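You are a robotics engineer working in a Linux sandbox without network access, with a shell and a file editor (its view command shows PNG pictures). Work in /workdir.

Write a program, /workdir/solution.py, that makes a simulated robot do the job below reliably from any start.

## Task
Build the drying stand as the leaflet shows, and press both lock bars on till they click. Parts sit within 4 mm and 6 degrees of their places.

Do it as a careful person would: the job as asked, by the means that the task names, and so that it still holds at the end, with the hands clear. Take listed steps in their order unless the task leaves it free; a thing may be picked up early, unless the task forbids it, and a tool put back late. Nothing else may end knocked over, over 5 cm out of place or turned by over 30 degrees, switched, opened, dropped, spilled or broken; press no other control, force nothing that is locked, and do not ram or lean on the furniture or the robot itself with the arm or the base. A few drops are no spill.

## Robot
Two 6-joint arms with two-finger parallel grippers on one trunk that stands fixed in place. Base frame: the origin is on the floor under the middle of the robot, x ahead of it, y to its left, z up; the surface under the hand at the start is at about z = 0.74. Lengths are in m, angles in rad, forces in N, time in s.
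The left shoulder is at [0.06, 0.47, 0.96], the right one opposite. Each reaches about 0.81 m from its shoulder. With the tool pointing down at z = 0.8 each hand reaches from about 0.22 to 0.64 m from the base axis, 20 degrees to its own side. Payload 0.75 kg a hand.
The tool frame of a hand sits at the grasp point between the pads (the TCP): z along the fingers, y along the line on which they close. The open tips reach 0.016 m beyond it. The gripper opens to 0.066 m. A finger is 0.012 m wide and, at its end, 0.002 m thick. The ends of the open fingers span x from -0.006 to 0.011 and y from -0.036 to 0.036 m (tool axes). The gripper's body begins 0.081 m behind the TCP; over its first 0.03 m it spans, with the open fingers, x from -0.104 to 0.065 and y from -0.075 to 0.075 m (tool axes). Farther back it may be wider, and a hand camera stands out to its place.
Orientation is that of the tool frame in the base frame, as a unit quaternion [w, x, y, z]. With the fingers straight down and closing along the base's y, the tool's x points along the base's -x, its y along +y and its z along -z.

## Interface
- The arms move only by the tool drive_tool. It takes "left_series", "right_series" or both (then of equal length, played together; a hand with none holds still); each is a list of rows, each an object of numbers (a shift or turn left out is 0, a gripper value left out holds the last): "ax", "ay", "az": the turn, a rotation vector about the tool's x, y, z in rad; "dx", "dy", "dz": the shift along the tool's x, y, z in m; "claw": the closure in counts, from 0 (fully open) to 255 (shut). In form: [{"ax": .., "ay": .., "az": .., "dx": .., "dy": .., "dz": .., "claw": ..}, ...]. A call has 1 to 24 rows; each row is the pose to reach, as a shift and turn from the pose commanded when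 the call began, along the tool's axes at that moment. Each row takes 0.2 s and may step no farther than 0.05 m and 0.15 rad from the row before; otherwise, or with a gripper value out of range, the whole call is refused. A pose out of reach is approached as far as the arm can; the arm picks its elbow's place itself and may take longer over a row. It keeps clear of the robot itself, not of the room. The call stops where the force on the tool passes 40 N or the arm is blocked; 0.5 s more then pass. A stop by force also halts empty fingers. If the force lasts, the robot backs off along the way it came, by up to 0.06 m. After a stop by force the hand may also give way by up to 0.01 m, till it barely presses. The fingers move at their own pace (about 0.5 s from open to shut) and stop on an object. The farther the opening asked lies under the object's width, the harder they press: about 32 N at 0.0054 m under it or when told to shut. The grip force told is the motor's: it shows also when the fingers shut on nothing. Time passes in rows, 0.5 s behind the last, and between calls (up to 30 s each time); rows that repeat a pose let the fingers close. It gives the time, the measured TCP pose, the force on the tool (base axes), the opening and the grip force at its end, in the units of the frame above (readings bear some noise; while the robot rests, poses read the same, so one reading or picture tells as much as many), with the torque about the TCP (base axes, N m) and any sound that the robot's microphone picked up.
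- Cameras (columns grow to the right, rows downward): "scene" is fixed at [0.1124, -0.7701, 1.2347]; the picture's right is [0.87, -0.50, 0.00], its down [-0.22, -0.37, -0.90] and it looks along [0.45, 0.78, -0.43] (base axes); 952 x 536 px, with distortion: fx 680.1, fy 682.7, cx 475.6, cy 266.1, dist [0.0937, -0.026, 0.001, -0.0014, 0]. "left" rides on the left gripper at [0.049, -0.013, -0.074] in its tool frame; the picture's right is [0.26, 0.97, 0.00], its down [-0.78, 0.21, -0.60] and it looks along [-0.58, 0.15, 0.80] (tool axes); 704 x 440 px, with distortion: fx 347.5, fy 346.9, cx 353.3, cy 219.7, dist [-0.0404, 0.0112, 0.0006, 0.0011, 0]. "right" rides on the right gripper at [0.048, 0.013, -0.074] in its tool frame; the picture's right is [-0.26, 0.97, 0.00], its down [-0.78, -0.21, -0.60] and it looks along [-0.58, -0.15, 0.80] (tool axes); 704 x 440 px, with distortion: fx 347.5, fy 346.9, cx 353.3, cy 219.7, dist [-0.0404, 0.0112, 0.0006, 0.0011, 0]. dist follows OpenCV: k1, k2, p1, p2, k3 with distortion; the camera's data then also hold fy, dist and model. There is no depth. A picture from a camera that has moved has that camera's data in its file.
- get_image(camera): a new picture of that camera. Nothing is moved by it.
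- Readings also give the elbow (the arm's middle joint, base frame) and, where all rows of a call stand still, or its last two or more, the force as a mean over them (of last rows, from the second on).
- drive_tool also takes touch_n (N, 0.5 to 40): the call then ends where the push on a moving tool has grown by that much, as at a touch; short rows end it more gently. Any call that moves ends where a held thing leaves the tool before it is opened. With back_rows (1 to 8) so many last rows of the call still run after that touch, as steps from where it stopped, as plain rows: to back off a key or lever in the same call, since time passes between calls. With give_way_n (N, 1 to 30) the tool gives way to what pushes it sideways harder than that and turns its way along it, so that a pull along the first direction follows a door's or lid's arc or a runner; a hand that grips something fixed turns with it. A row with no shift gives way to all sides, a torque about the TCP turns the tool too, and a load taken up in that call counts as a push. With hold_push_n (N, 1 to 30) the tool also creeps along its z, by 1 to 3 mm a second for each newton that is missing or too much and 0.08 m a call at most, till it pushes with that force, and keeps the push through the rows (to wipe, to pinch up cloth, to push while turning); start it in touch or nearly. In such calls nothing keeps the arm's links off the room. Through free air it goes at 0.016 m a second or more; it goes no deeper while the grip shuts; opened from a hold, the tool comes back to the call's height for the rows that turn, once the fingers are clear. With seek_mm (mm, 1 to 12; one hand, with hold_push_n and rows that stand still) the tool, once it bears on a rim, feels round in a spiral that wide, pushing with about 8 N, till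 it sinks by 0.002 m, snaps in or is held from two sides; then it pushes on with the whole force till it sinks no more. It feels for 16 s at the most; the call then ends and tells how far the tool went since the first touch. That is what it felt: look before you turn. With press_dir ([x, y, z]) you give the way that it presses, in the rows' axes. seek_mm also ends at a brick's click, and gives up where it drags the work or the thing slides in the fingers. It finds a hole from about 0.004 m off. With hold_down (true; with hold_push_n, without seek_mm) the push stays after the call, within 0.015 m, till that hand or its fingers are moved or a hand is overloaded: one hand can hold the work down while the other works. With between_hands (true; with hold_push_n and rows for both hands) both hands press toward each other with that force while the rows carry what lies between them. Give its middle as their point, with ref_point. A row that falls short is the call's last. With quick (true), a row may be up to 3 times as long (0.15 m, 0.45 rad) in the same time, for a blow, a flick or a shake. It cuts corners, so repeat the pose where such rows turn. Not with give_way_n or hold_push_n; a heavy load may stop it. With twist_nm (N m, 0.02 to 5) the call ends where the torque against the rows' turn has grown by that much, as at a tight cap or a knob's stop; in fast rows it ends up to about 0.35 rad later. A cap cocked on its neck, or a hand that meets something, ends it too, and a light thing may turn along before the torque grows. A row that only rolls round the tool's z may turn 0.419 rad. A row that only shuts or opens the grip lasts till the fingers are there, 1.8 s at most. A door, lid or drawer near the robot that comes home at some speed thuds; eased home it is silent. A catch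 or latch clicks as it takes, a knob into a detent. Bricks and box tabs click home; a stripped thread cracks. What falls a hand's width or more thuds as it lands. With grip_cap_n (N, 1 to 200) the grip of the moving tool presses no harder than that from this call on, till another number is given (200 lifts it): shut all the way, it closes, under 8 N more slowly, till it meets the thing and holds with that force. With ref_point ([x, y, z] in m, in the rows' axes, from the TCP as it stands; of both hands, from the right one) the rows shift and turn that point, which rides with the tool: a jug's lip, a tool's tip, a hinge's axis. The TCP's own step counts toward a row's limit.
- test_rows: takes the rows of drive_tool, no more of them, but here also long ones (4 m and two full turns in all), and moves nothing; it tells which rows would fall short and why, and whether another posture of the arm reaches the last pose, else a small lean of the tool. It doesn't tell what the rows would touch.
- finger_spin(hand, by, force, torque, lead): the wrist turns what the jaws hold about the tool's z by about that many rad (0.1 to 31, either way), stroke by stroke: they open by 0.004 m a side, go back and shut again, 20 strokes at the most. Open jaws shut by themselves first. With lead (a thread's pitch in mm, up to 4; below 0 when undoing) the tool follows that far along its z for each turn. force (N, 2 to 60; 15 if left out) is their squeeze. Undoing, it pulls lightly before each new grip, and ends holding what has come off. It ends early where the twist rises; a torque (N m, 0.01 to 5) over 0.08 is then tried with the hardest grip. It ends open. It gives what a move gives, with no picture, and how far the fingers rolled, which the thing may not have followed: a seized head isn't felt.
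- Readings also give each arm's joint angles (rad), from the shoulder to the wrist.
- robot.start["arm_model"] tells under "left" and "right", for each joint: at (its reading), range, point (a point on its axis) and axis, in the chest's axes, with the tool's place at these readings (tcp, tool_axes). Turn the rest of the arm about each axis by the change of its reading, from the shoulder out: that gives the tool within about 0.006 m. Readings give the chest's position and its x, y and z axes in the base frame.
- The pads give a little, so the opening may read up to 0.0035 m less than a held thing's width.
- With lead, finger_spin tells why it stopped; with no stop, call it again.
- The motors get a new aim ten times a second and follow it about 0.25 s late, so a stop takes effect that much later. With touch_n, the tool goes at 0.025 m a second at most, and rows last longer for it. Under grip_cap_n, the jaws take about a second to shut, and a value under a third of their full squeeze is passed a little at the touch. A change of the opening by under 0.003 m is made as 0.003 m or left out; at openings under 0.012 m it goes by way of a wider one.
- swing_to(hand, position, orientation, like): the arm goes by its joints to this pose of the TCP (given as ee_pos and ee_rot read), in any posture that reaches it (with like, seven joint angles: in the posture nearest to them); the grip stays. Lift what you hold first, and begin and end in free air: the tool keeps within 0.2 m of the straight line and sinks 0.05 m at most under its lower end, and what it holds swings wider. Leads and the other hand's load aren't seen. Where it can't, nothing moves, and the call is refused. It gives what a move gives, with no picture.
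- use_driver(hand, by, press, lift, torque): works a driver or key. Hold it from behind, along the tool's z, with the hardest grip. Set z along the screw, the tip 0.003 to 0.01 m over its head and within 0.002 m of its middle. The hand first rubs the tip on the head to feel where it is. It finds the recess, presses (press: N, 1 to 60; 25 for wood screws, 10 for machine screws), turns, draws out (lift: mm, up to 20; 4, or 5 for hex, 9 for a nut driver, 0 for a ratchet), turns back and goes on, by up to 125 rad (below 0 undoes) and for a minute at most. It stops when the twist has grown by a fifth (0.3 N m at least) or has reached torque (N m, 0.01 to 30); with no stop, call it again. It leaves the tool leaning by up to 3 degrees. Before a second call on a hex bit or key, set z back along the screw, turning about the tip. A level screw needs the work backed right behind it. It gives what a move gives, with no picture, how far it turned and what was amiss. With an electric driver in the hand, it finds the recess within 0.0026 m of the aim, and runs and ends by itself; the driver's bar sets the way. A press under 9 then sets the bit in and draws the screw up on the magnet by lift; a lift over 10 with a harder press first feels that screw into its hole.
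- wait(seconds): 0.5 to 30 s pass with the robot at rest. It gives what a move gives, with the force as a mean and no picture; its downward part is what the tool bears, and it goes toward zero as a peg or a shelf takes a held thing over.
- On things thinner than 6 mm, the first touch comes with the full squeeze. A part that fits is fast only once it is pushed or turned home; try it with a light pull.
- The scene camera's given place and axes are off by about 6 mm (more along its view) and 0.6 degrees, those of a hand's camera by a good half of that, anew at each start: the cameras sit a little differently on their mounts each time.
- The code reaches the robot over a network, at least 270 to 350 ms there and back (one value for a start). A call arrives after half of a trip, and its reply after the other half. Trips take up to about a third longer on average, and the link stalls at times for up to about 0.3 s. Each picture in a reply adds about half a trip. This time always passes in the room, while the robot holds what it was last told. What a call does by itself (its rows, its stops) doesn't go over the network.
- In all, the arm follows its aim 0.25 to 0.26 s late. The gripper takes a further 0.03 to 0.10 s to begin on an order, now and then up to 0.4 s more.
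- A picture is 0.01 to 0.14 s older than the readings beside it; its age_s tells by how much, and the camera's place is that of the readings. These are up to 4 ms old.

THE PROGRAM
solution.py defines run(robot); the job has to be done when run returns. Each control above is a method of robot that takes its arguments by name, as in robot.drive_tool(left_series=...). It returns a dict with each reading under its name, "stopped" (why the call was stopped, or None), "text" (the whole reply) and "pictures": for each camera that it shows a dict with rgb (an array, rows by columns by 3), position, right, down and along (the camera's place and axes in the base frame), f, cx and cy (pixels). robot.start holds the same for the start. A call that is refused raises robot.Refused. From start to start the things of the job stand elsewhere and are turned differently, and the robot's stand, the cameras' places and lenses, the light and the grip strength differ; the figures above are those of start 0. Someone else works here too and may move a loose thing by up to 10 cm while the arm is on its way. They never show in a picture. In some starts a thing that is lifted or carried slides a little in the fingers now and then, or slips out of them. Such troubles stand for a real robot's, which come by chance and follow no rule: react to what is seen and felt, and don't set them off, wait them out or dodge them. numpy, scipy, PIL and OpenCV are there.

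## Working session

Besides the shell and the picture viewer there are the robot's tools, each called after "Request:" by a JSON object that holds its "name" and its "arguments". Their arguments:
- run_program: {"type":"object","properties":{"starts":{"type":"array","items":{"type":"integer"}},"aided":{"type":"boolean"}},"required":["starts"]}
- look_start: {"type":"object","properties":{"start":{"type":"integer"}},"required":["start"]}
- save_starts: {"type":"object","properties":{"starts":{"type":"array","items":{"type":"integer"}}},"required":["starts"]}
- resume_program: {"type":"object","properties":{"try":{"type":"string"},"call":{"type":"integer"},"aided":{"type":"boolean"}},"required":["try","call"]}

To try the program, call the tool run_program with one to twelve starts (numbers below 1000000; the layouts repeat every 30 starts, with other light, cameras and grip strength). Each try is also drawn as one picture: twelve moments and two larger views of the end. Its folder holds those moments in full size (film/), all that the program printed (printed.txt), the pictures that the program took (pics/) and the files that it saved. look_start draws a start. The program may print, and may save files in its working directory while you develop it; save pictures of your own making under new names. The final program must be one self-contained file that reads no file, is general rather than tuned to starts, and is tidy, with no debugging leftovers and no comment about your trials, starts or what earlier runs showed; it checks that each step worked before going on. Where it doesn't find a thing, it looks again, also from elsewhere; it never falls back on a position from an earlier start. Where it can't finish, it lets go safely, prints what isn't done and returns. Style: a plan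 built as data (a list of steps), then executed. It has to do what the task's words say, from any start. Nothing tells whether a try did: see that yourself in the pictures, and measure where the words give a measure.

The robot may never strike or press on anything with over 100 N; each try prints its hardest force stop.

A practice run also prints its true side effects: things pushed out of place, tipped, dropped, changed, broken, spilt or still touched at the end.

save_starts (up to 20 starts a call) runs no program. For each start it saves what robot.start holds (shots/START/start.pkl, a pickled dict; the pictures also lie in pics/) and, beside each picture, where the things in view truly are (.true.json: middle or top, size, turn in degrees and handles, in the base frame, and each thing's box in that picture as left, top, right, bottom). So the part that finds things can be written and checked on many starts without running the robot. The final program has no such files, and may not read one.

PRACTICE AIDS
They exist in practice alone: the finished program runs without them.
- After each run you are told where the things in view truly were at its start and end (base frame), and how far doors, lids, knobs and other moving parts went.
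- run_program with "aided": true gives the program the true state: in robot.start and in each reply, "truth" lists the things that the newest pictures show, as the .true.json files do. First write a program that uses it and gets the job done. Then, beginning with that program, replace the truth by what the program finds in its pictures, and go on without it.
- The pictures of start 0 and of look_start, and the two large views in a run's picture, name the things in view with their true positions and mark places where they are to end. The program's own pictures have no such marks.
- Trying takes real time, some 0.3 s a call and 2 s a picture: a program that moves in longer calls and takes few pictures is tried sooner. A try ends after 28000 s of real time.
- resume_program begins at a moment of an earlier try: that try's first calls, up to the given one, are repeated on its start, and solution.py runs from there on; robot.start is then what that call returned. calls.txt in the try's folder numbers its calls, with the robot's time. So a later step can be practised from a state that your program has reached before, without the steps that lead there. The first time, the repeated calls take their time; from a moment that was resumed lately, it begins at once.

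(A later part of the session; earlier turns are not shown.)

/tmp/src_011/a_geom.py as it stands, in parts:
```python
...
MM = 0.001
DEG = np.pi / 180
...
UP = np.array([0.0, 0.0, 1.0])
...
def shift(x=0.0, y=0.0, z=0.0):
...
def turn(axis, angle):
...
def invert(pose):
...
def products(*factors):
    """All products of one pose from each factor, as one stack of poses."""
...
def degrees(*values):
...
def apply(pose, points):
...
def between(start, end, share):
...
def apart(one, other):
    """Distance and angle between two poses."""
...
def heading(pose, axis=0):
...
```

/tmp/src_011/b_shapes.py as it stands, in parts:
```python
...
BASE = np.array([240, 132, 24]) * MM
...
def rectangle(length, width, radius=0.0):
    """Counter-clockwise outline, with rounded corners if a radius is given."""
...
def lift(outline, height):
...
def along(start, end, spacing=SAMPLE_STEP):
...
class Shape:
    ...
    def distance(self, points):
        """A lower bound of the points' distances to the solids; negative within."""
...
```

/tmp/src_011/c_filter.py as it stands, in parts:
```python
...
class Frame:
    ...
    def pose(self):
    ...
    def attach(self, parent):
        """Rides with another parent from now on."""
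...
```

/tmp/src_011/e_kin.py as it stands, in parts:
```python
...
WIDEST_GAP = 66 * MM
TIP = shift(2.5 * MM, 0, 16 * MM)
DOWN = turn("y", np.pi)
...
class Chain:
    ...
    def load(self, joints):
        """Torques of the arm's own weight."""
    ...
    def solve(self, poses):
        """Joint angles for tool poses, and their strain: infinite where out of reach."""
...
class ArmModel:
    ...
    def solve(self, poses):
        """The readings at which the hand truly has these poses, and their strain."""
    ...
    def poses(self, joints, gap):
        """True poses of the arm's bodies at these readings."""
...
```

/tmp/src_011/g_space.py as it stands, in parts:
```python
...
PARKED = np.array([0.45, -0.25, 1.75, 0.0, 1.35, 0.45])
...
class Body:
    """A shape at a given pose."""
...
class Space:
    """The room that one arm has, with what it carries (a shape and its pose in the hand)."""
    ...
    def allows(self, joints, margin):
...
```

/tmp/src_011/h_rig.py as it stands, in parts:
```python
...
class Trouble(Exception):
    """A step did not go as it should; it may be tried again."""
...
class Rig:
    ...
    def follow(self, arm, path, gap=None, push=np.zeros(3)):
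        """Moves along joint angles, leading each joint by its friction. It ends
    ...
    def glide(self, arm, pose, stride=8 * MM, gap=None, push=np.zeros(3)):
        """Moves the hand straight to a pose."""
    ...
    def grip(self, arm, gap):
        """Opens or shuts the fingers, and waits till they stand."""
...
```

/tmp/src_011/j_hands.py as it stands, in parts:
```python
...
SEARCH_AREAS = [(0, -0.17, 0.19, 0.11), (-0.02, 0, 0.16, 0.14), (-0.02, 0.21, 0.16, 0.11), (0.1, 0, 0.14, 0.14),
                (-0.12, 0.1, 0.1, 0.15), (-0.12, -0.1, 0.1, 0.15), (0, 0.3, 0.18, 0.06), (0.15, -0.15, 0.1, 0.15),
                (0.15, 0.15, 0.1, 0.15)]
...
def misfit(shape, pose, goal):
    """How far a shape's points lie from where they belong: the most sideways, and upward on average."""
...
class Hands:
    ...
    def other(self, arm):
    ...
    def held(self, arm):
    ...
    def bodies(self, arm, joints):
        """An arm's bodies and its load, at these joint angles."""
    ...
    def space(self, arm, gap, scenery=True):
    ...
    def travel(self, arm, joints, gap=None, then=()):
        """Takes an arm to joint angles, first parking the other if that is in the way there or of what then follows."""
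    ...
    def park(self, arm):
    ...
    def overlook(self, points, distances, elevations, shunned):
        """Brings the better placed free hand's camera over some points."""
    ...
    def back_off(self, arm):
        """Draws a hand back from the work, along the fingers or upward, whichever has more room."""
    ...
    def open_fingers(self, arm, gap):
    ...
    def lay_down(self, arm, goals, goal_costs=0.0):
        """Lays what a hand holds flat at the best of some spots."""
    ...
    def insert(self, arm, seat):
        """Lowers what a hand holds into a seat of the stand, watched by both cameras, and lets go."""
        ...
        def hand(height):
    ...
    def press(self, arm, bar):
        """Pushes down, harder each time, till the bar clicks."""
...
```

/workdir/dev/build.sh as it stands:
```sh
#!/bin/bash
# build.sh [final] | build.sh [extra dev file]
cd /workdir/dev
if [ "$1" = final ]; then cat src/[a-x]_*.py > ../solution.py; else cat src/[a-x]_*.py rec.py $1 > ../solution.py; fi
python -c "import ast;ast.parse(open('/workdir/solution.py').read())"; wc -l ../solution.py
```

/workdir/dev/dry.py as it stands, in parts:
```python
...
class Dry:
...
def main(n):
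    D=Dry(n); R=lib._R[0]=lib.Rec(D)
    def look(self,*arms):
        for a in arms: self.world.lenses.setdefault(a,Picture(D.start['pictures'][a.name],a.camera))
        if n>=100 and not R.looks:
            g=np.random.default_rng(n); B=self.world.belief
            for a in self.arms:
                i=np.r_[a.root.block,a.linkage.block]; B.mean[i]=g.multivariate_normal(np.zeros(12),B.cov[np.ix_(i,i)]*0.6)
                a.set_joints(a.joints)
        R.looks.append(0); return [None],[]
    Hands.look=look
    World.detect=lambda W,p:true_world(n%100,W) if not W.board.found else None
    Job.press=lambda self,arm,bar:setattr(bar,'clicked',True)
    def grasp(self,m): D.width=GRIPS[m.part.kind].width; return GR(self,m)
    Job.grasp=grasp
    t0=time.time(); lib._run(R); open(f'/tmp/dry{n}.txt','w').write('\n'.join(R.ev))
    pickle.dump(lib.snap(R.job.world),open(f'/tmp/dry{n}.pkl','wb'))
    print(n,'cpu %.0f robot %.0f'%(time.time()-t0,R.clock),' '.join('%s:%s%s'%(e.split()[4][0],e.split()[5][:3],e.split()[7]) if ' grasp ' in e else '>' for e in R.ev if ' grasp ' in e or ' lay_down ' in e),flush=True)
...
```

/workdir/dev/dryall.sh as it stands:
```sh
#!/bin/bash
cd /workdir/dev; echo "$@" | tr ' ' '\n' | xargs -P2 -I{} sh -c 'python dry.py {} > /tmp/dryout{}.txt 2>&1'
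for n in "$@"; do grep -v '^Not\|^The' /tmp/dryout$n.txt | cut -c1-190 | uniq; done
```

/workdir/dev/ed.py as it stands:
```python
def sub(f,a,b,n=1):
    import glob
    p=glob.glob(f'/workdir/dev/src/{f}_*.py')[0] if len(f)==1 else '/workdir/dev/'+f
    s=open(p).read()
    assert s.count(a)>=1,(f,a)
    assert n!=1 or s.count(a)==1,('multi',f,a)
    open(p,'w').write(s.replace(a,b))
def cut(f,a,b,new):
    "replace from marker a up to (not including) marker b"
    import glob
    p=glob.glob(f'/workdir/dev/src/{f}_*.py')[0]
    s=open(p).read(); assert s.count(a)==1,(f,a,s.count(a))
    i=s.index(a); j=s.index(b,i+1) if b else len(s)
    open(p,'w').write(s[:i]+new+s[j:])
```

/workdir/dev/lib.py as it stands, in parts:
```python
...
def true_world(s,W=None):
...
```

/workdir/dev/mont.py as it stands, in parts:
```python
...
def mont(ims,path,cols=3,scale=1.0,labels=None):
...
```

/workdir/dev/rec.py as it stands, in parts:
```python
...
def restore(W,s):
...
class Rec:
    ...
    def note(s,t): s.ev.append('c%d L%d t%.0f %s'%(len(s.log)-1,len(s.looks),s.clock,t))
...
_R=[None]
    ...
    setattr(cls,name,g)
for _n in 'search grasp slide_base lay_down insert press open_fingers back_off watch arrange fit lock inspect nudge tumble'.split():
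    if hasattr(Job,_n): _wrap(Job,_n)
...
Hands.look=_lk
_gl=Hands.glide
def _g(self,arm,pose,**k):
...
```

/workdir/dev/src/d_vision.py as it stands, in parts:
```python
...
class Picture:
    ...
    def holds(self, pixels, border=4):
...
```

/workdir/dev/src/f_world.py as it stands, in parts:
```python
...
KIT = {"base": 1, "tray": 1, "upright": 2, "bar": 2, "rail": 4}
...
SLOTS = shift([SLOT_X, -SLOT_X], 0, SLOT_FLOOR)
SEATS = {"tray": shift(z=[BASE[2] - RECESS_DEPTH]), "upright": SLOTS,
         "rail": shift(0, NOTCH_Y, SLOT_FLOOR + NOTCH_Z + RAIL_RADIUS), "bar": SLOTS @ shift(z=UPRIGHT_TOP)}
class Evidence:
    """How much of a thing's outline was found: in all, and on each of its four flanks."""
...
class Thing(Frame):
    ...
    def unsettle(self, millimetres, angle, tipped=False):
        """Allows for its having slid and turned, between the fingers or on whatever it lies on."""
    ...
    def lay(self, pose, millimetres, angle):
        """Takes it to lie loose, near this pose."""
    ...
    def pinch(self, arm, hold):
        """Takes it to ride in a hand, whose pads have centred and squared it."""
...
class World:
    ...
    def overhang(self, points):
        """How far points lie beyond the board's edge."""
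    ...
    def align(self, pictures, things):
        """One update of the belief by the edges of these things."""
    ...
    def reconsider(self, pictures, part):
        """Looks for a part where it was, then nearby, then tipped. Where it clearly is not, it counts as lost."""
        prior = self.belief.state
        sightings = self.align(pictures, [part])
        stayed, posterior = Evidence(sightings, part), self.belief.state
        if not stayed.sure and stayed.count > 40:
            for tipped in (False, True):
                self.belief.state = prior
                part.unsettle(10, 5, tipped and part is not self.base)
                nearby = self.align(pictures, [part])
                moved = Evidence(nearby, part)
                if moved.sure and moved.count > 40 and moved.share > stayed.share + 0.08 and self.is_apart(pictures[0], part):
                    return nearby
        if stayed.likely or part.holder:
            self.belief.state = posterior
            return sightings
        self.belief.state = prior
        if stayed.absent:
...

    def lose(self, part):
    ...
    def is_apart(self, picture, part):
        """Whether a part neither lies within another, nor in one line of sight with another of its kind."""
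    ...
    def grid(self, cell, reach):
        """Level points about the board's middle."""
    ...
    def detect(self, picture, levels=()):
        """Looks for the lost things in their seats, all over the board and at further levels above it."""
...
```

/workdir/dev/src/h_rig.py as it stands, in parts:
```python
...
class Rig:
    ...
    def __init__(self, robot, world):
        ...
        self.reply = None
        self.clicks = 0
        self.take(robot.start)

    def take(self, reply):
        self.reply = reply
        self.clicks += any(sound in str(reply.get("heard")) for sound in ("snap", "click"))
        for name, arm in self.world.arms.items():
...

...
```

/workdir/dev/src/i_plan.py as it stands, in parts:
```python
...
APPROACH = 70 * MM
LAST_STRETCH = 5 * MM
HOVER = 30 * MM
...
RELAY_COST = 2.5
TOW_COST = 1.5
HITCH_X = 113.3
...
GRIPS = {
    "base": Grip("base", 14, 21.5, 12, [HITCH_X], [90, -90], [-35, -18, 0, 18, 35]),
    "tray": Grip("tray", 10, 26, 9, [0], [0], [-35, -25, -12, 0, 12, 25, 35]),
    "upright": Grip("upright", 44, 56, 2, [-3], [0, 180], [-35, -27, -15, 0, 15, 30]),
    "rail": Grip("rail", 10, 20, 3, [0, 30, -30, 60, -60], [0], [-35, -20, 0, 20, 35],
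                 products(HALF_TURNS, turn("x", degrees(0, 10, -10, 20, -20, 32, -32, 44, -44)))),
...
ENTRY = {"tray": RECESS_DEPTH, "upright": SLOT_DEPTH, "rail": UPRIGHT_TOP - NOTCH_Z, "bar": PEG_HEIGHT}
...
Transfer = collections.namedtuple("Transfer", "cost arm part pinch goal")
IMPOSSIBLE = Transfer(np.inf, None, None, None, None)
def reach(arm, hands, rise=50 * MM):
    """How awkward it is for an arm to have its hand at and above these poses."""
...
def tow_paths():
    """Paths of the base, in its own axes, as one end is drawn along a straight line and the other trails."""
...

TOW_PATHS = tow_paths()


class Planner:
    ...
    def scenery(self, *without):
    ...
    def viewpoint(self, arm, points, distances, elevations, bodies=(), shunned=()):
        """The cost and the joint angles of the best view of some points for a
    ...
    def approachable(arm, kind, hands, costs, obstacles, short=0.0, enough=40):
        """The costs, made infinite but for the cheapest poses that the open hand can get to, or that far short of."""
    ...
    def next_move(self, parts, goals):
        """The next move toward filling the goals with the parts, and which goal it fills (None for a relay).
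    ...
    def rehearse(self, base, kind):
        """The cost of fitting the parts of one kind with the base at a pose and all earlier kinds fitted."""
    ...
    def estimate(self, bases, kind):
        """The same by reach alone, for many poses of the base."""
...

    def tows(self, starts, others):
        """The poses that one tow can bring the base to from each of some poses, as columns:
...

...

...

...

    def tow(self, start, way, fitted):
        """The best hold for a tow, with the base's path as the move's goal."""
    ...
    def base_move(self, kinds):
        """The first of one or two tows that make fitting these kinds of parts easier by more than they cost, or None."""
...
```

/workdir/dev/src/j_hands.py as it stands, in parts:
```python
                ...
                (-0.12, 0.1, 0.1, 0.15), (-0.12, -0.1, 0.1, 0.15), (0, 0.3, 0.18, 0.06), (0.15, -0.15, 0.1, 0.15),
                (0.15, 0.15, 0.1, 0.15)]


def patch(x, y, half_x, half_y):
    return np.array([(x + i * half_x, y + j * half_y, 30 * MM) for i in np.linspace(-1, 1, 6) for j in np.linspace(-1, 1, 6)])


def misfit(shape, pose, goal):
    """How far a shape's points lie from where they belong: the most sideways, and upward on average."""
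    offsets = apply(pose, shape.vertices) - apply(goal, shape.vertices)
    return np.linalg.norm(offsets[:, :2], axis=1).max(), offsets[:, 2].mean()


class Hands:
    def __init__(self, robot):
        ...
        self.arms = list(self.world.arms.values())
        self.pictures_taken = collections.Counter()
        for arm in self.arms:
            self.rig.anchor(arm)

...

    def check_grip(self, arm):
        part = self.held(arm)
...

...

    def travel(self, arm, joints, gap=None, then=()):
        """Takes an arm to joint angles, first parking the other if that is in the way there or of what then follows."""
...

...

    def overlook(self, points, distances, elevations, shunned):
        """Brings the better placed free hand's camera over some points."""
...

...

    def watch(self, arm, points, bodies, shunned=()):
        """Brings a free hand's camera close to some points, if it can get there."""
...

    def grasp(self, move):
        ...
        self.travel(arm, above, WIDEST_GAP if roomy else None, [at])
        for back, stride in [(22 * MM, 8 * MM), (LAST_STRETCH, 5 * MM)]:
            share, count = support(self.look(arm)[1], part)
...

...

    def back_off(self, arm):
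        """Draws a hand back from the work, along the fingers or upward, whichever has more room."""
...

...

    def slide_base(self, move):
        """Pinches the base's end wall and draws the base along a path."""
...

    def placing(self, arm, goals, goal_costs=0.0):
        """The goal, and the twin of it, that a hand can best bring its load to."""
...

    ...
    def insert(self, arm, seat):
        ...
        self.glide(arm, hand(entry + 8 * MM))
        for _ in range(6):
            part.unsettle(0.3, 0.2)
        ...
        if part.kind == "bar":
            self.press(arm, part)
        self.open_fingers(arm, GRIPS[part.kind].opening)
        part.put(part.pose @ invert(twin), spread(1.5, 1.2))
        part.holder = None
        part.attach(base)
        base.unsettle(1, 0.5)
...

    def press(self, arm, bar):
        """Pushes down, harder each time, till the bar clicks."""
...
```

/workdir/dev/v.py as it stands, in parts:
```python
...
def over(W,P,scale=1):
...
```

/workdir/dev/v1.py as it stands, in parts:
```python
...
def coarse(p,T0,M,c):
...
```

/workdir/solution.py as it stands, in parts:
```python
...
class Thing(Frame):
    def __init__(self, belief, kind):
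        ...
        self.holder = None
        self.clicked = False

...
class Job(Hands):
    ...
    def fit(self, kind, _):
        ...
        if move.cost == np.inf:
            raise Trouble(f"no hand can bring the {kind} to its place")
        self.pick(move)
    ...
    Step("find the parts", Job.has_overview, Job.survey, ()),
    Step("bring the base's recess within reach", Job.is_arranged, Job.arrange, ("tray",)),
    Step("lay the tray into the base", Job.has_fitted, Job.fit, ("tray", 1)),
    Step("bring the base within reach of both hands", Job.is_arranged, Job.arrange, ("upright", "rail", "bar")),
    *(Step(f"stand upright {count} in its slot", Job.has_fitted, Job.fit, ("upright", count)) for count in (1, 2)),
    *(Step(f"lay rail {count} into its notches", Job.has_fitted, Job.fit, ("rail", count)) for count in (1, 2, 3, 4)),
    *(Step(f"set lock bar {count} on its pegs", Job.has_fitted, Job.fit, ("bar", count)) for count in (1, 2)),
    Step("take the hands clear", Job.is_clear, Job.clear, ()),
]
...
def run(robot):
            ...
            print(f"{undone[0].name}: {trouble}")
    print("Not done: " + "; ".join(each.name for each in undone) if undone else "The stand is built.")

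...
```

```bash
cd /workdir/dev; python - <<'E'
from ed import *
cut('f','            for tipped in (False, True):','        if stayed.likely','''            for millimetres, angle, tipped, flanks in [(10, 5, False, 2), (30, 8, False, 3), (8, 6, part is not self.base, 3)]:
                self.belief.state = prior
                part.unsettle(millimetres, angle, tipped)
                nearby = self.align(pictures, [part])
                moved = Evidence(nearby, part)
                better = moved.sure and moved.share > stayed.share + 0.05 and moved.count > 40
                if better and (moved.counts >= 4).sum() >= flanks and self.is_apart(pictures[0], part):
                    return nearby
''')
sub('j','''

def patch(''','''
# Further heights to search at: across other parts, on the base, on the tray, on top of the stand.
SEARCH_LEVELS = np.array([6, 20, 34, 162]) * MM


def patch(''')
sub('j','''(0.15, 0.15, 0.1, 0.15)]

# Further''','''(0.15, 0.15, 0.1, 0.15)]
# Further''')
cut('j','    def check_grip','    def travel','''    def moved(self, arm, stop=None):
        """Checks after a move that the load is still held and that the arm was not stopped."""
        part = self.held(arm)
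        if part and arm.gap < GRIPS[part.kind].width - 5 * MM:
            part.lay(part.pose, 10, 5)
            part.dropped = True
            self.world.lose(part)
            raise Trouble(f"the {part.kind} is not between the fingers")
        if stop:
            raise Trouble(f"the {arm.name} arm was {stop}")

''')
cut('j','    def overlook','    def watch','''    def overlook(self, arms, points, distances, elevations, views):
        """Brings the best placed of these hands' cameras over some points, for a view that is added to earlier ones."""
        options = [(*self.planner.viewpoint(arm, points, distances, elevations, self.bodies(self.other(arm), PARKED), views), arm)
                   for arm in arms]
        _, joints, arm = min(options, key=lambda option: option[0])
        if joints is None:
            raise Trouble("no camera can get a view")
        views.append(arm.poses(joints, arm.gap)[2] @ arm.camera.local)
        self.park(self.other(arm))
        self.travel(arm, joints, WIDEST_GAP)
        return arm

    def search(self, *kinds):
        """Looks from above till no thing of these kinds is lost: first where one was last, then all over."""
        world = self.world
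        for _ in range(4):
            if world.lost("board"):
                points = apply(world.board.pose, patch(0, 0, 0.24, 0.33))
                world.detect(self.look(self.overlook(self.arms, points, [0.45, 0.52], [62, 74, 85], self.views["board"]))[0][0])
        lasts = [apply(invert(world.board.pose), part.pose[:3, 3]) for part in world.lost(*kinds)]
        areas = [(*place[:2].round(2), size, size) for size in (0.12, 0.15) for place in lasts if place[2] > -0.05]
        for area in areas + SEARCH_AREAS:
            if world.board.found and world.lost(*kinds):
                points, views = apply(world.board.pose, patch(*area)), self.views[area]
                picture = self.look(self.overlook(self.arms, points, [0.28, 0.35, 0.42], [62, 74, 85], views))[0][0]
                thorough = len(views) > 1 or any(part.dropped for part in world.lost(*kinds))
                world.detect(picture, SEARCH_LEVELS if thorough else ())
        if world.lost(*kinds):
            world.phantoms.clear()

''')
sub('j','''        self.pictures_taken = collections.Counter()
''','''        self.pictures_taken = collections.Counter()
        self.views = collections.defaultdict(list)
''')
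cut('j','        for back, stride in [(22','    def back_off','''        part.unsettle(1.5, 0.7)
        for back, stride in [(22 * MM, 8 * MM), (LAST_STRETCH, 5 * MM)]:
            verdict = Evidence(self.look(arm)[1], part)
            if verdict.count > 25 and not verdict.likely:
                self.world.lose(part)
                self.world.phantoms.append(Body(part.shape, planned))
            if not part.found or misfit(part.shape, part.pose, planned) > 15 * MM:
                raise Trouble(f"the {part.kind} is not where it was")
            self.approach(arm, part, move.pinch @ shift(z=-back), 6 * MM, stride=stride, gap=grip.opening)
        self.approach(arm, part, move.pinch, 1.8 * MM, gap=grip.width + 4 * MM)
        self.rig.grip(arm, 0.0)
        part.pinch(arm, move.pinch)
        self.moved(arm)

    def approach(self, arm, part, offset, tolerance, **options):
        """Glides to a pose in a part's axes, a second time if the first falls short."""
        for _ in range(2):
            self.glide(arm, part.pose @ offset, **options)
            if apart(arm.hand.pose, part.pose @ offset)[0] < tolerance:
                return
        if apart(arm.hand.pose, part.pose @ offset)[0] > tolerance + 2.5 * MM:
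            part.unsettle(5, 3)
            raise Trouble(f"the fingers did not get down beside the {part.kind}")

    def pick(self, move):
        rise = 14 * MM + (ENTRY[move.part.kind] if move.part.parent else 0.0)
        self.grasp(move)
        lifted = shift(z=rise) @ move.arm.hand.pose
        self.glide(move.arm, lifted, stride=5 * MM)
        self.glide(move.arm, lifted @ shift(z=-50 * MM), stride=12 * MM)

''')
cut('j','def misfit','class Hands','''def misfit(shape, pose, goal):
    """How far a shape's points lie from where they belong, at the most."""
    return np.linalg.norm(apply(pose, shape.vertices) - apply(goal, shape.vertices), axis=1).max()


''')
cut('j','    def slide_base','    def placing','''    def tow(self, move):
        """Pinches the base's end wall, raises that end a little and draws the base along a path."""
        arm, base = move.arm, move.part
        self.park(self.other(arm))
        self.grasp(move)
        path = base.pose @ invert(move.goal[0]) @ move.goal
        halfway = [between(first, last, share) for first, last in zip(path, path[1:]) for share in (0, 0.5)]
        hands = np.array([*(shift(z=4 * MM) @ np.array([*halfway, path[-1]])), path[-1]]) @ invert(base.local)
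        stop = self.rig.follow(arm, arm.solve(hands)[0])
        reached = base.pose
        self.open_fingers(arm, GRIPS["base"].opening + 2 * MM)
        base.lay(shift(*reached[:2, 3], self.world.board.pose[2, 3]) @ turn("z", heading(reached)), 10, 5)
        self.world.board.unsettle(1, 0.3)
        self.back_off(arm)
        self.moved(arm, stop)

''')
cut('j','    def press(',None,'''    def press(self, arm):
        """Pushes down, harder each time, till there is a click."""
        joints = arm.joints
        for force in (28, 40, 52, 62):
            if not self.rig.clicked:
                self.rig.follow(arm, [joints], push=-force * UP)

    def tap(self, part):
        """Presses on the top of a part with shut fingers."""
        top = shift(*apply(part.pose, part.shape.middle + part.shape.half * UP))
        hands = products(top, turn("z", degrees(np.arange(0, 360, 20))), turn("y", degrees(-20, 0, 20)), DOWN, invert(TIP))
        costs = np.array([self.planner.approachable(arm, "rail", hands, reach(arm, hands), self.planner.scenery(part))
                          for arm in self.arms])
        if costs.min() == np.inf:
            raise Trouble(f"no hand can press on the {part.kind}")
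        side, index = np.unravel_index(costs.argmin(), costs.shape)
        arm, offset = self.arms[side], invert(part.pose) @ hands[index]
        above, at = arm.solve(hands[index] @ shift(z=[-APPROACH, 0]))[0]
        self.travel(arm, above, WIDEST_GAP, [at])
        self.look(arm)
        self.approach(arm, part, shift(z=6 * MM) @ offset, 1.8 * MM, gap=0.0)
        self.glide(arm, part.pose @ offset, stride=3 * MM, push=-5 * UP)
        self.press(arm)
        self.back_off(arm)


''')
sub('j','self.press(arm, part)','self.press(arm)')
sub('h','self.clicks = 0','self.clicked = False')
sub('h','self.clicks += any','self.clicked |= any')
sub('j','''        part.holder = None
        part.attach(base)''','''        part.holder, part.dropped = None, False
        part.attach(base)''')
sub('j','for _ in range(6):','for _ in range(8):')
E
cat > src/k_job.py <<'E'
# --------------------------------------------------------------------------
# The job
# --------------------------------------------------------------------------

class Job(Hands):
    """The checks and the actions that the plan is made of."""

    def __init__(self, robot):
        super().__init__(robot)
        self.surprises = {}
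        self.arranged, self.locked = set(), set()
        self.inspected = False

    def occupants(self, kind):
        """The parts that sit in their seats, by the seat's number."""
        seated = {}
        for part, (index, seat) in itertools.product(self.planner.parts(), enumerate(SEATS[kind])):
            offset = invert(self.world.base.pose @ seat) @ part.pose
            straight = min(abs(offset[0, 0]), 1 if kind == "rail" else offset[2, 2]) > np.cos(4 * DEG)
            if part.kind == kind and straight and np.linalg.norm(apply(offset, part.shape.middle) - part.shape.middle) < 3.2 * MM:
                seated[index] = part
        return seated

    def has_found(self, *kinds):
        return not self.world.lost(*kinds)

    def find(self, *kinds):
        if not self.pictures_taken:
            self.look(*self.arms)
        self.search(*kinds)

    def is_calibrated(self, name):
        return len(self.views[name]) >= 3 and self.surprises[name] < 4 * MM

    def calibrate(self, name):
        """Looks at the board from a new and lower posture, and notes how far off the arm's model was."""
        board, arm, views = self.world.board, self.world.arms[name], self.views[name]
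        self.surprises[name] = np.inf
        points = apply(board.pose, patch(0, -0.12 * arm.chain.side, 0.17, 0.17))
        self.overlook([arm], points, [max(0.44 - 0.08 * len(views), 0.28)], [50, 65, 80], views)
        believed = invert(board.pose) @ arm.hand.pose
        self.world.detect(self.look(arm)[0][0])
        self.surprises[name] = apart(believed, invert(board.pose) @ arm.hand.pose)[0]

    def is_arranged(self, *kinds):
        return kinds in self.arranged

    def arrange(self, *kinds):
        move = self.planner.base_move(kinds)
        if move:
            self.tow(move)
            self.examine(1)
        else:
            self.arranged.add(kinds)

    def examine(self, count):
        """Looks afresh at the base and at all that has been put on it, from that many sides."""
        base, views = self.world.base, []
        parts = [part for part in self.planner.parts() if part.parent is base]
        for part in parts:
            part.unsettle(1, 0.7)
        points = np.concatenate([apply(part.pose, part.shape.probes[::1 + len(part.shape.probes) // 8]) for part in [base, *parts]])
        for _ in range(count):
            self.look(self.overlook(self.arms, points, [0.27, 0.33, 0.4], [35, 50, 65], views))

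    def has_fitted(self, kind, count):
        return len(self.occupants(kind)) >= count

    def fit(self, kind, _):
        """Makes one move toward filling a seat."""
        world = self.world
        self.search(kind)
        seated = self.occupants(kind)
        loose = [part for part in self.planner.parts(*seated.values()) if part.kind == kind]
        if not loose or not world.base.found:
            return
        if any(part.parent for part in loose) and not self.inspected:
            self.inspect()
            return
        loose = [part for part in loose if part.dropped or part.parent] or loose
        if loose[0].parent and any(self.occupants(each) for each in {"upright": ["rail"], "rail": ["bar"]}.get(kind, [])):
            raise Trouble(f"the {kind} sits badly under other parts")
        free = [index for index in range(len(SEATS[kind])) if index not in seated]
        move, choice = self.planner.next_move(loose, list(world.base.pose @ SEATS[kind][free]))
        if move.cost == np.inf:
            raise Trouble(f"no hand can bring the {kind} to its place")
        self.inspected = self.rig.clicked = False
        self.pick(move)
        if choice is None:
            self.lay_down(move.arm, move.goal)
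        else:
            self.insert(move.arm, SEATS[kind][free[choice]])
            if kind == "bar" and self.rig.clicked:
                self.locked.add(free[choice])

    def has_locked(self, count):
        return len(self.locked) >= count

    def lock(self, _):
        for index, bar in self.occupants("bar").items():
            if index not in self.locked:
                self.inspected = self.rig.clicked = False
                self.tap(bar)
                if self.rig.clicked:
                    self.locked.add(index)

    def is_inspected(self):
        return self.inspected

    def inspect(self):
        self.examine(2)
        self.inspected = True

    def recover(self):
        """Lays down what is still held, and draws the hands back from what they are close to."""
        for arm in self.arms:
            part = self.held(arm)
            if part:
                self.glide(arm, shift(z=HOVER) @ arm.hand.pose)
                spots, rooms = self.planner.spots(part, self.planner.parts(), 25 * MM, 6 * MM)
                self.lay_down(arm, spots, np.interp(rooms, [6 * MM, 30 * MM], [2, 0]))
            elif not self.space(arm, WIDEST_GAP).allows(arm.joints, 15 * MM) or arm.gap < 5 * MM:
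                self.back_off(arm)

    def is_clear(self):
        return all(np.abs(arm.joints - PARKED).max() <= 0.05 and not self.held(arm) for arm in self.arms)

    def clear(self):
        for arm in self.arms:
            self.park(arm)


# A step is tried till its check holds. Where a vital one fails, only the last step follows.
Step = collections.namedtuple("Step", "name check action arguments tries vital")

PLAN = [
    Step("find the base", Job.has_found, Job.find, ("board", "base"), 5, True),
    *(Step(f"learn the {name} arm's errors", Job.is_calibrated, Job.calibrate, (name,), 6, False) for name in ("right", "left")),
    Step("find all parts", Job.has_found, Job.find, tuple(KIT), 1, False),
    Step("bring the base's recess within reach", Job.is_arranged, Job.arrange, ("tray",), 4, False),
    Step("lay the tray into the base", Job.has_fitted, Job.fit, ("tray", 1), 10, True),
    Step("bring the base within reach of both hands", Job.is_arranged, Job.arrange, ("upright", "rail", "bar"), 6, False),
    *(Step(f"stand upright {count} in its slot", Job.has_fitted, Job.fit, ("upright", count), 10, True) for count in (1, 2)),
    *(Step(f"lay rail {count} into its notches", Job.has_fitted, Job.fit, ("rail", count), 10, True) for count in (1, 2, 3, 4)),
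    Step("set lock bar 1 on its pegs", Job.has_fitted, Job.fit, ("bar", 1), 10, True),
    Step("set lock bar 2 on its pegs", Job.has_fitted, Job.fit, ("bar", 2), 10, True),
    Step("press both lock bars till they click", Job.has_locked, Job.lock, (2,), 3, False),
    Step("look the stand over", Job.is_inspected, Job.inspect, (), 4, False),
    Step("take the hands clear", Job.is_clear, Job.clear, (), 4, False),
]


def next_step(job, tries):
    """The first step that is not done and may still be tried."""
    blocked = False
    for each in PLAN:
        if not each.check(job, *each.arguments):
            if tries[each] < each.tries and (not blocked or each is PLAN[-1]):
                return each
            blocked |= each.vital
    return None


def run(robot):
    job, tries = Job(robot), collections.Counter()
    while current := next_step(job, tries):
        tries[current] += 1
        try:
            job.recover()
            current.action(job, *current.arguments)
        except Trouble as trouble:
            print(f"{current.name}: {trouble}")
    undone = [each.name for each in PLAN if not each.check(job, *each.arguments)]
    print("Not done: " + "; ".join(undone) if undone else "The stand is built, and both lock bars have clicked.")
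E
python - <<'E'
from ed import *
sub('rec.py',"'search grasp slide_base lay_down","'calibrate examine tap tow grasp lay_down")
sub('rec.py','''_gl=Hands.glide''','''_det=World.detect
def _dt(W,p,*a):
    lost=W.lost('board',*KIT); _det(W,p,*a); n=[t for t in lost if t.found]
    if n: _R[0].note('  FOUND '+' '.join(t.kind+(str((1e3*(invert(W.board.pose)@t.pose)[:3,3]).round()) if len(n)<3 else '') for t in n))
World.detect=_dt
_gl=Hands.glide''')
sub('dry.py',"World.detect=lambda W,p:","World.detect=lambda W,p,*a:")
sub('dry.py',"Job.press=lambda self,arm,bar:setattr(bar,'clicked',True)","Job.press=lambda self,arm:setattr(self.rig,'clicked',not self.held(arm))")
E
./build.sh; time ./dryall.sh 0 13 1 25 10 12 5 6
```

```text
2224 ../solution.py
press both lock bars till they click: no hand can press on the bar
0 cpu 35 robot 585 r:tra4.6 r:bas22.2 r:bas20.6 r:upr1.8 r:upr3.2 > r:upr0.7 r:rai2.5 r:rai3.7 l:rai2.3 l:rai1.5 l:bar1.8 r:bar0.4
stand upright 1 in its slot: no hand can bring the upright to its place
13 cpu 83 robot 156 l:tra2.2 l:bas35.6
1 cpu 35 robot 634 r:bas4.1 r:tra1.4 l:bas11.6 r:upr2.5 r:upr2.4 > r:upr1.0 l:rai1.0 l:rai0.9 l:rai0.7 l:rai0.7 l:bar1.0 r:bar0.3
25 cpu 169 robot 665 l:tra1.1 l:bas38.1 l:bas15.7 l:bas34.7 r:bas12.3 r:upr2.7 r:upr2.2 > r:upr0.8 l:rai0.8 l:rai0.5 l:rai0.4 l:rai0.2 l:bar1.4 r:bar0.6
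press both lock bars till they click: no hand can press on the bar
10 cpu 30 robot 585 r:tra4.6 r:bas22.2 r:bas20.6 r:upr1.8 r:upr3.2 > r:upr0.7 r:rai2.5 r:rai3.7 l:rai2.3 l:rai1.5 l:bar1.8 r:bar0.4
press both lock bars till they click: no hand can press on the bar
12 cpu 31 robot 586 r:tra4.6 r:bas22.3 r:bas20.7 r:upr1.8 r:upr3.3 > r:upr0.7 r:rai2.5 r:rai3.7 l:rai2.3 l:rai1.5 l:bar1.8 r:bar0.4
5 cpu 51 robot 576 r:bas3.2 r:tra0.5 r:bas13.9 r:upr0.7 r:upr2.1 > r:upr0.7 r:rai1.7 l:rai1.8 l:rai1.4 l:rai0.9 r:bar2.0 r:bar0.7
stand upright 2 in its slot: no hand can bring the upright to its place
6 cpu 121 robot 218 r:tra2.5 l:bas26.6 r:bas23.9 r:upr4.7
real	5m17.063s
user	8m33.303s
sys	0m37.468s
```

```bash
cd /workdir/dev; cat top.py; cat > t.py <<'E'
from v import *
from top import top
ims=[]
for n in (13,6,25,0):
    ims.append(top(true_world(n)))
for n in (13,6,25,0):
    ims.append(top(restore(World(),pickle.load(open(f'/tmp/dry{n}.pkl','rb')))))
mont(ims,'m0.png',4,0.55)
E
python t.py
```

```text
from lib import *
def top(W,extra=(),pts=()):
    im=np.full((560,800,3),255,np.uint8); uv=lambda p:np.c_[400-p[:,1]*900,560-(p[:,0]-0.15)*900].astype(np.int32)
    for t,c in [(t,(0,0,0)) for t in W.known()+[W.cradles]]+[(t,(255,0,0)) for t in extra]:
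        for s in t.shape.solids: cv2.polylines(im,[cv2.convexHull(uv(apply(t.pose,s)))],True,c)
    for p in pts: cv2.circle(im,tuple(uv(p[None])[0].tolist()),2,(0,0,255),-1)
    return im
```

View /workdir/dev/m0.png

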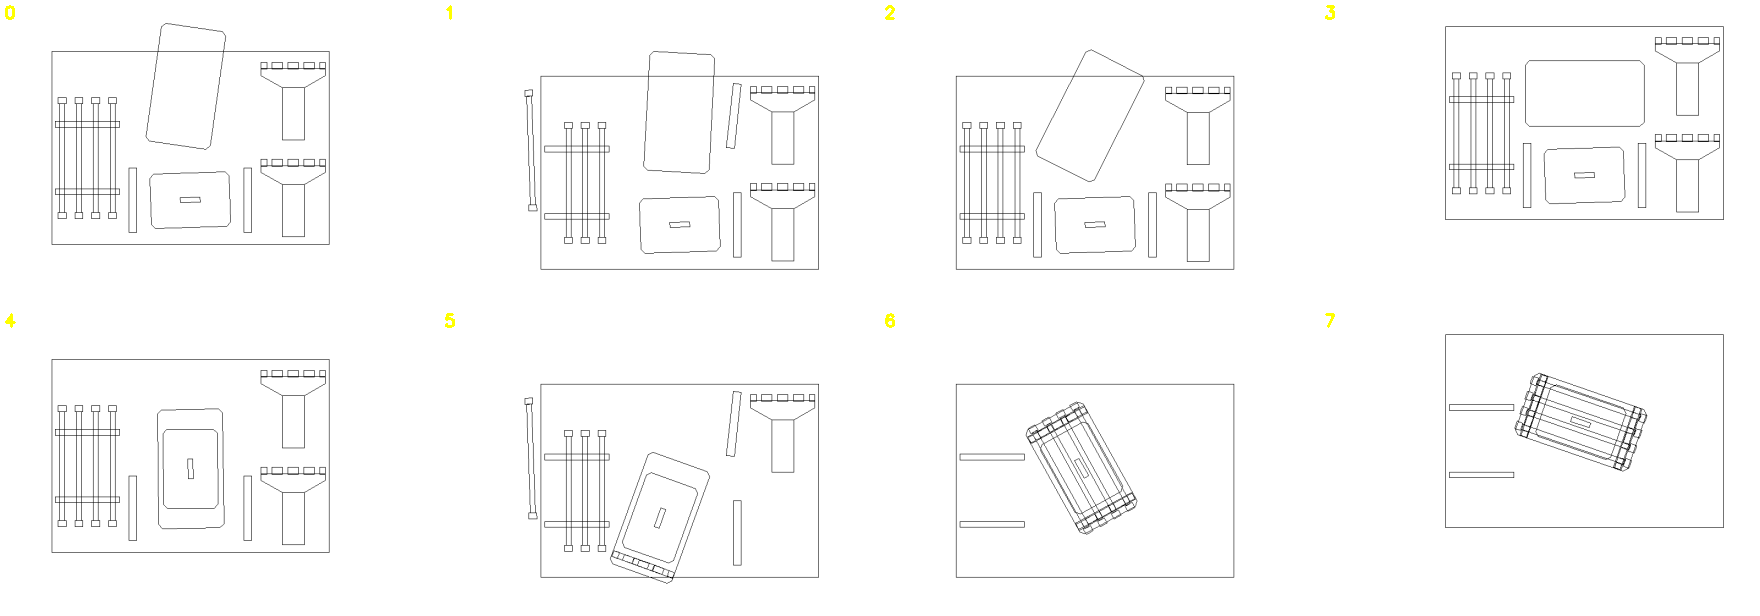

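```bash
cd /workdir/dev; python - <<'E'
from ed import *
sub('i','''TOW_PATHS = tow_paths()
''','''class Yard:
    """Where a series of tows can bring the base, past the other things on the board."""

    PATHS = tow_paths()
    CORNERS = lift(rectangle(*BASE[:2]), 0)
    OUTLINE = np.concatenate([*(along(*side, 15 * MM) for side in zip(CORNERS, np.roll(CORNERS, 1, 0))),
                              0.98 * CORNERS, lift(rectangle(BASE[0] + 12 * MM, 12 * MM), 0)])

    def __init__(self, world, others):
        self.world, grip = world, GRIPS["base"]
        self.fine, self.coarse = (world.grid(cell, (0.3, 0.33)) for cell in (3 * MM, 20 * MM))
        points = self.fine.reshape(-1, 3) + 9 * MM * UP
        gaps = [other.shape.distance(apply(invert(other.pose), points)) for other in [world.cradles, *others]]
        self.rooms = np.min(gaps, 0).reshape(self.fine.shape[:2])
        hitches = products(shift(*self.coarse.reshape(-1, 3).T), turn("z", degrees(np.arange(0, 180, 15))), shift(-HITCH_X * MM))
        efforts = [reach(arm, hitches[:, None] @ grip.hands).min(1) for arm in world.arms.values()]
        self.efforts = np.min(efforts, 0).reshape(*self.coarse.shape[:2], -1)

    @staticmethod
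    def cells(grid, points):
        cells = ((points - grid[0, 0])[..., :2] / (grid[1, 0, 0] - grid[0, 0, 0])).round().astype(int)
        return tuple(np.moveaxis(np.clip(cells, 0, np.array(grid.shape[:2]) - 1), -1, 0))

    def room(self, poses):
        """The gap to other things, and the overhang."""
        gaps = self.rooms[self.cells(self.fine, apply(poses, self.OUTLINE))]
        return gaps.min(-1), self.world.overhang(apply(poses, self.CORNERS)).max(-1)

    def effort(self, poses, ends):
        hitches = poses[:, :3, 3] + poses[:, :3, 0] * HITCH_X * MM * (1 - 2 * ends[:, None])
        headings = (np.arctan2(poses[:, 1, 0], poses[:, 0, 0]) / (15 * DEG)).round().astype(int) % 12
        return self.efforts[(*self.cells(self.coarse, hitches), headings)]

    def tows(self, starts):
        """All tows from some poses, as columns: last pose, cost, and indices of start, end, course and length."""
        least, most = self.room(self.world.base.pose)
        ways, columns = np.indices((len(starts), *self.PATHS.shape[:2])).reshape(3, -1).T, []
        efforts = self.effort(starts[ways[:, 0]], ways[:, 1])
        for length in range(1, self.PATHS.shape[2]):
            poses = starts[ways[:, 0]] @ self.PATHS[ways[:, 1], ways[:, 2], length]
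            (rooms, overhangs), efforts = self.room(poses), np.maximum(efforts, self.effort(poses, ways[:, 1]))
            free = (rooms > min(6 * MM, least - 2 * MM)) & (overhangs < max(20 * MM, most + 5 * MM)) & (efforts < 6)
            ways, efforts = ways[free], efforts[free]
            columns.append((poses[free], TOW_COST + 0.3 * efforts + 0.02 * length, np.c_[ways, np.full(len(ways), length)]))
        return [np.concatenate(column) for column in zip(*columns)]

    def explore(self, starts, costs):
        """The poses that lie within a few tows of some poses, their costs, and from which of these they are reached."""
        poses, origins, fresh = starts, np.arange(len(starts)), np.arange(len(starts))
        for _ in range(4):
            reached, extra, ways = self.tows(poses[fresh])
            count, before = len(poses), fresh[ways[:, 0]]
            poses, costs, origins = np.r_[poses, reached], np.r_[costs, costs[before] + extra], np.r_[origins, origins[before]]
            order = np.argsort(costs)
            kept = order[np.unique((slot_places(poses[order]) / (20 * MM)).round() @ 100.0 ** np.arange(4), return_index=True)[1]]
            poses, costs, origins, fresh = poses[kept], costs[kept], origins[kept], np.flatnonzero(kept >= count)
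        rooms, overhangs = self.room(poses)
        return poses, costs + np.interp(rooms, [6 * MM, 20 * MM], [1, 0]) + np.interp(overhangs, [0, 20 * MM], [0, 1]), origins


def slot_places(bases):
    return apply(bases, SLOTS[:, :3, 3])[..., :2].reshape(-1, 4)
''')
sub('i','TOW_COST = 1.5','TOW_COST = 0.9')
cut('i','    def tows(self, starts, others',None,'''    def tow(self, end, course, length, fitted):
        """The best hold for a tow, with the base's path as the move's goal."""
        base, grip = self.world.base, GRIPS["base"]
        path, pinches = base.pose @ Yard.PATHS[end, course, :length + 1], grip.twins[end] @ grip.hands
        moves = [Transfer(cost, arm, base, pinch, path)
                 for arm in self.arms for cost, pinch in zip(reach(arm, path[:, None] @ pinches).max(0), pinches) if cost < np.inf]
        for move in sorted(moves, key=lambda move: move.cost):
            joints = move.arm.solve(path @ move.pinch)[0]
            if np.abs(np.diff(joints, axis=0)).max() < 1 and Space(move.arm, self.scenery(*fitted), grip.opening).allows(joints, 2 * MM):
                return move
        return IMPOSSIBLE

    def base_move(self, kinds, intended=None):
        """The first of some tows that make fitting these kinds of parts easier by more than they cost,
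        and the pose that they lead to. A pose that was intended before is favoured."""
        base, best = self.world.base, (None, None)
        fitted = [part for part in self.parts() if base in (part, part.parent)]
        bound = sum(self.rehearse(base.pose, kind) for kind in kinds) - 2.0
        if bound < TOW_COST:
            return best
        yard = Yard(self.world, self.parts(*fitted))
        firsts, costs, ways = yard.tows(base.pose[None])
        moves = [self.tow(*way[1:], fitted) for way in ways]
        possible = [index for index, move in enumerate(moves) if move.cost < np.inf]
        if not possible:
            return best
        spots, costs, origins = yard.explore(firsts[possible], costs[possible])
        estimates = {kind: self.estimate(spots, kind) + np.zeros(len(spots)) for kind in kinds}
        hopes, places = sum(estimates.values()) + costs, slot_places(spots)
        for tried in range(40):
            favoured = intended is not None and tried < 2
            index = (hopes + np.abs(places - slot_places(intended)).max(1) / (8 * MM) if favoured else hopes).argmin()
            if hopes.min() + 0.3 * tried >= bound:
                break
            total = hopes[index] - 1.5 * favoured
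            for kind in sorted(kinds, key=["tray", "bar", "upright", "rail"].index):
                if total < bound:
                    total += self.rehearse(spots[index], kind) - estimates[kind][index]
            if total < bound:
                best, bound = (moves[possible[origins[index]]]._replace(cost=total), spots[index]), total
            hopes[np.abs(places - places[index]).max(1) < 25 * MM] = np.inf
        return best


''')
sub('k','''        move = self.planner.base_move(kinds)
''','''        move, self.intended = self.planner.base_move(kinds, self.intended)
''')
sub('k','''        self.inspected = False

    def occ''','''        self.intended = None
        self.inspected = False

    def occ''')
sub('k','("upright", "rail", "bar"), 6, False','("upright", "rail", "bar"), 10, False')
sub('j','turn("y", degrees(-20, 0, 20))','turn("y", degrees(-45, -30, -15, 0, 15, 30, 45))')
E
./build.sh; time ./dryall.sh 0 13 25 6 18 26 29 1
```

```text
2258 ../solution.py
0 cpu 35 robot 619 r:tra4.6 r:bas20.5 r:bas18.0 r:upr1.7 r:upr3.2 > r:upr0.7 r:rai2.5 r:rai3.7 l:rai2.1 l:rai1.5 l:bar1.7 r:bar0.4
13 cpu 143 robot 722 l:tra2.2 l:bas15.0 l:bas12.1 l:bas10.6 l:bas9.2 r:upr3.0 > l:upr0.9 r:upr0.7 l:rai0.7 l:rai0.4 l:rai0.3 l:rai0.4 r:bar1.3 l:bar0.5
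25 cpu 164 robot 709 l:tra1.1 l:bas14.2 r:bas11.5 l:bas10.6 r:upr2.2 r:upr2.1 > r:upr0.7 l:rai0.9 l:rai0.5 l:rai0.3 l:rai0.1 l:bar2.2 > l:bar1.0 r:bar0.4
stand upright 2 in its slot: no hand can bring the upright to its place
6 cpu 147 robot 215 r:tra2.5 r:bas20.5 r:bas19.4 r:upr1.3
18 cpu 34 robot 616 r:tra0.3 r:upr0.9 r:upr1.8 r:rai1.2 r:rai2.0 l:rai1.8 l:rai1.4 r:bar2.0 > l:bar0.8 r:bar0.4
26 cpu 89 robot 624 r:tra0.7 r:bas12.3 r:upr0.7 r:upr2.0 > r:upr0.7 r:rai1.4 l:rai1.5 l:rai1.0 l:rai0.7 r:bar2.0 > r:bar0.6 r:bar0.5
29 cpu 128 robot 603 r:tra0.5 r:bas11.4 r:bas8.8 r:upr0.7 r:upr2.0 > r:upr0.7 r:rai1.4 l:rai1.4 l:rai0.9 l:rai0.7 r:bar1.2 r:bar0.3
1 cpu 101 robot 651 r:bas3.0 r:tra2.0 r:bas11.5 l:bas9.0 r:upr0.9 r:upr2.3 > r:upr0.9 l:rai1.3 l:rai0.9 l:rai0.7 l:rai0.5 l:bar0.8 r:bar0.3
real	7m5.935s
user	12m18.542s
sys	1m29.903s
```

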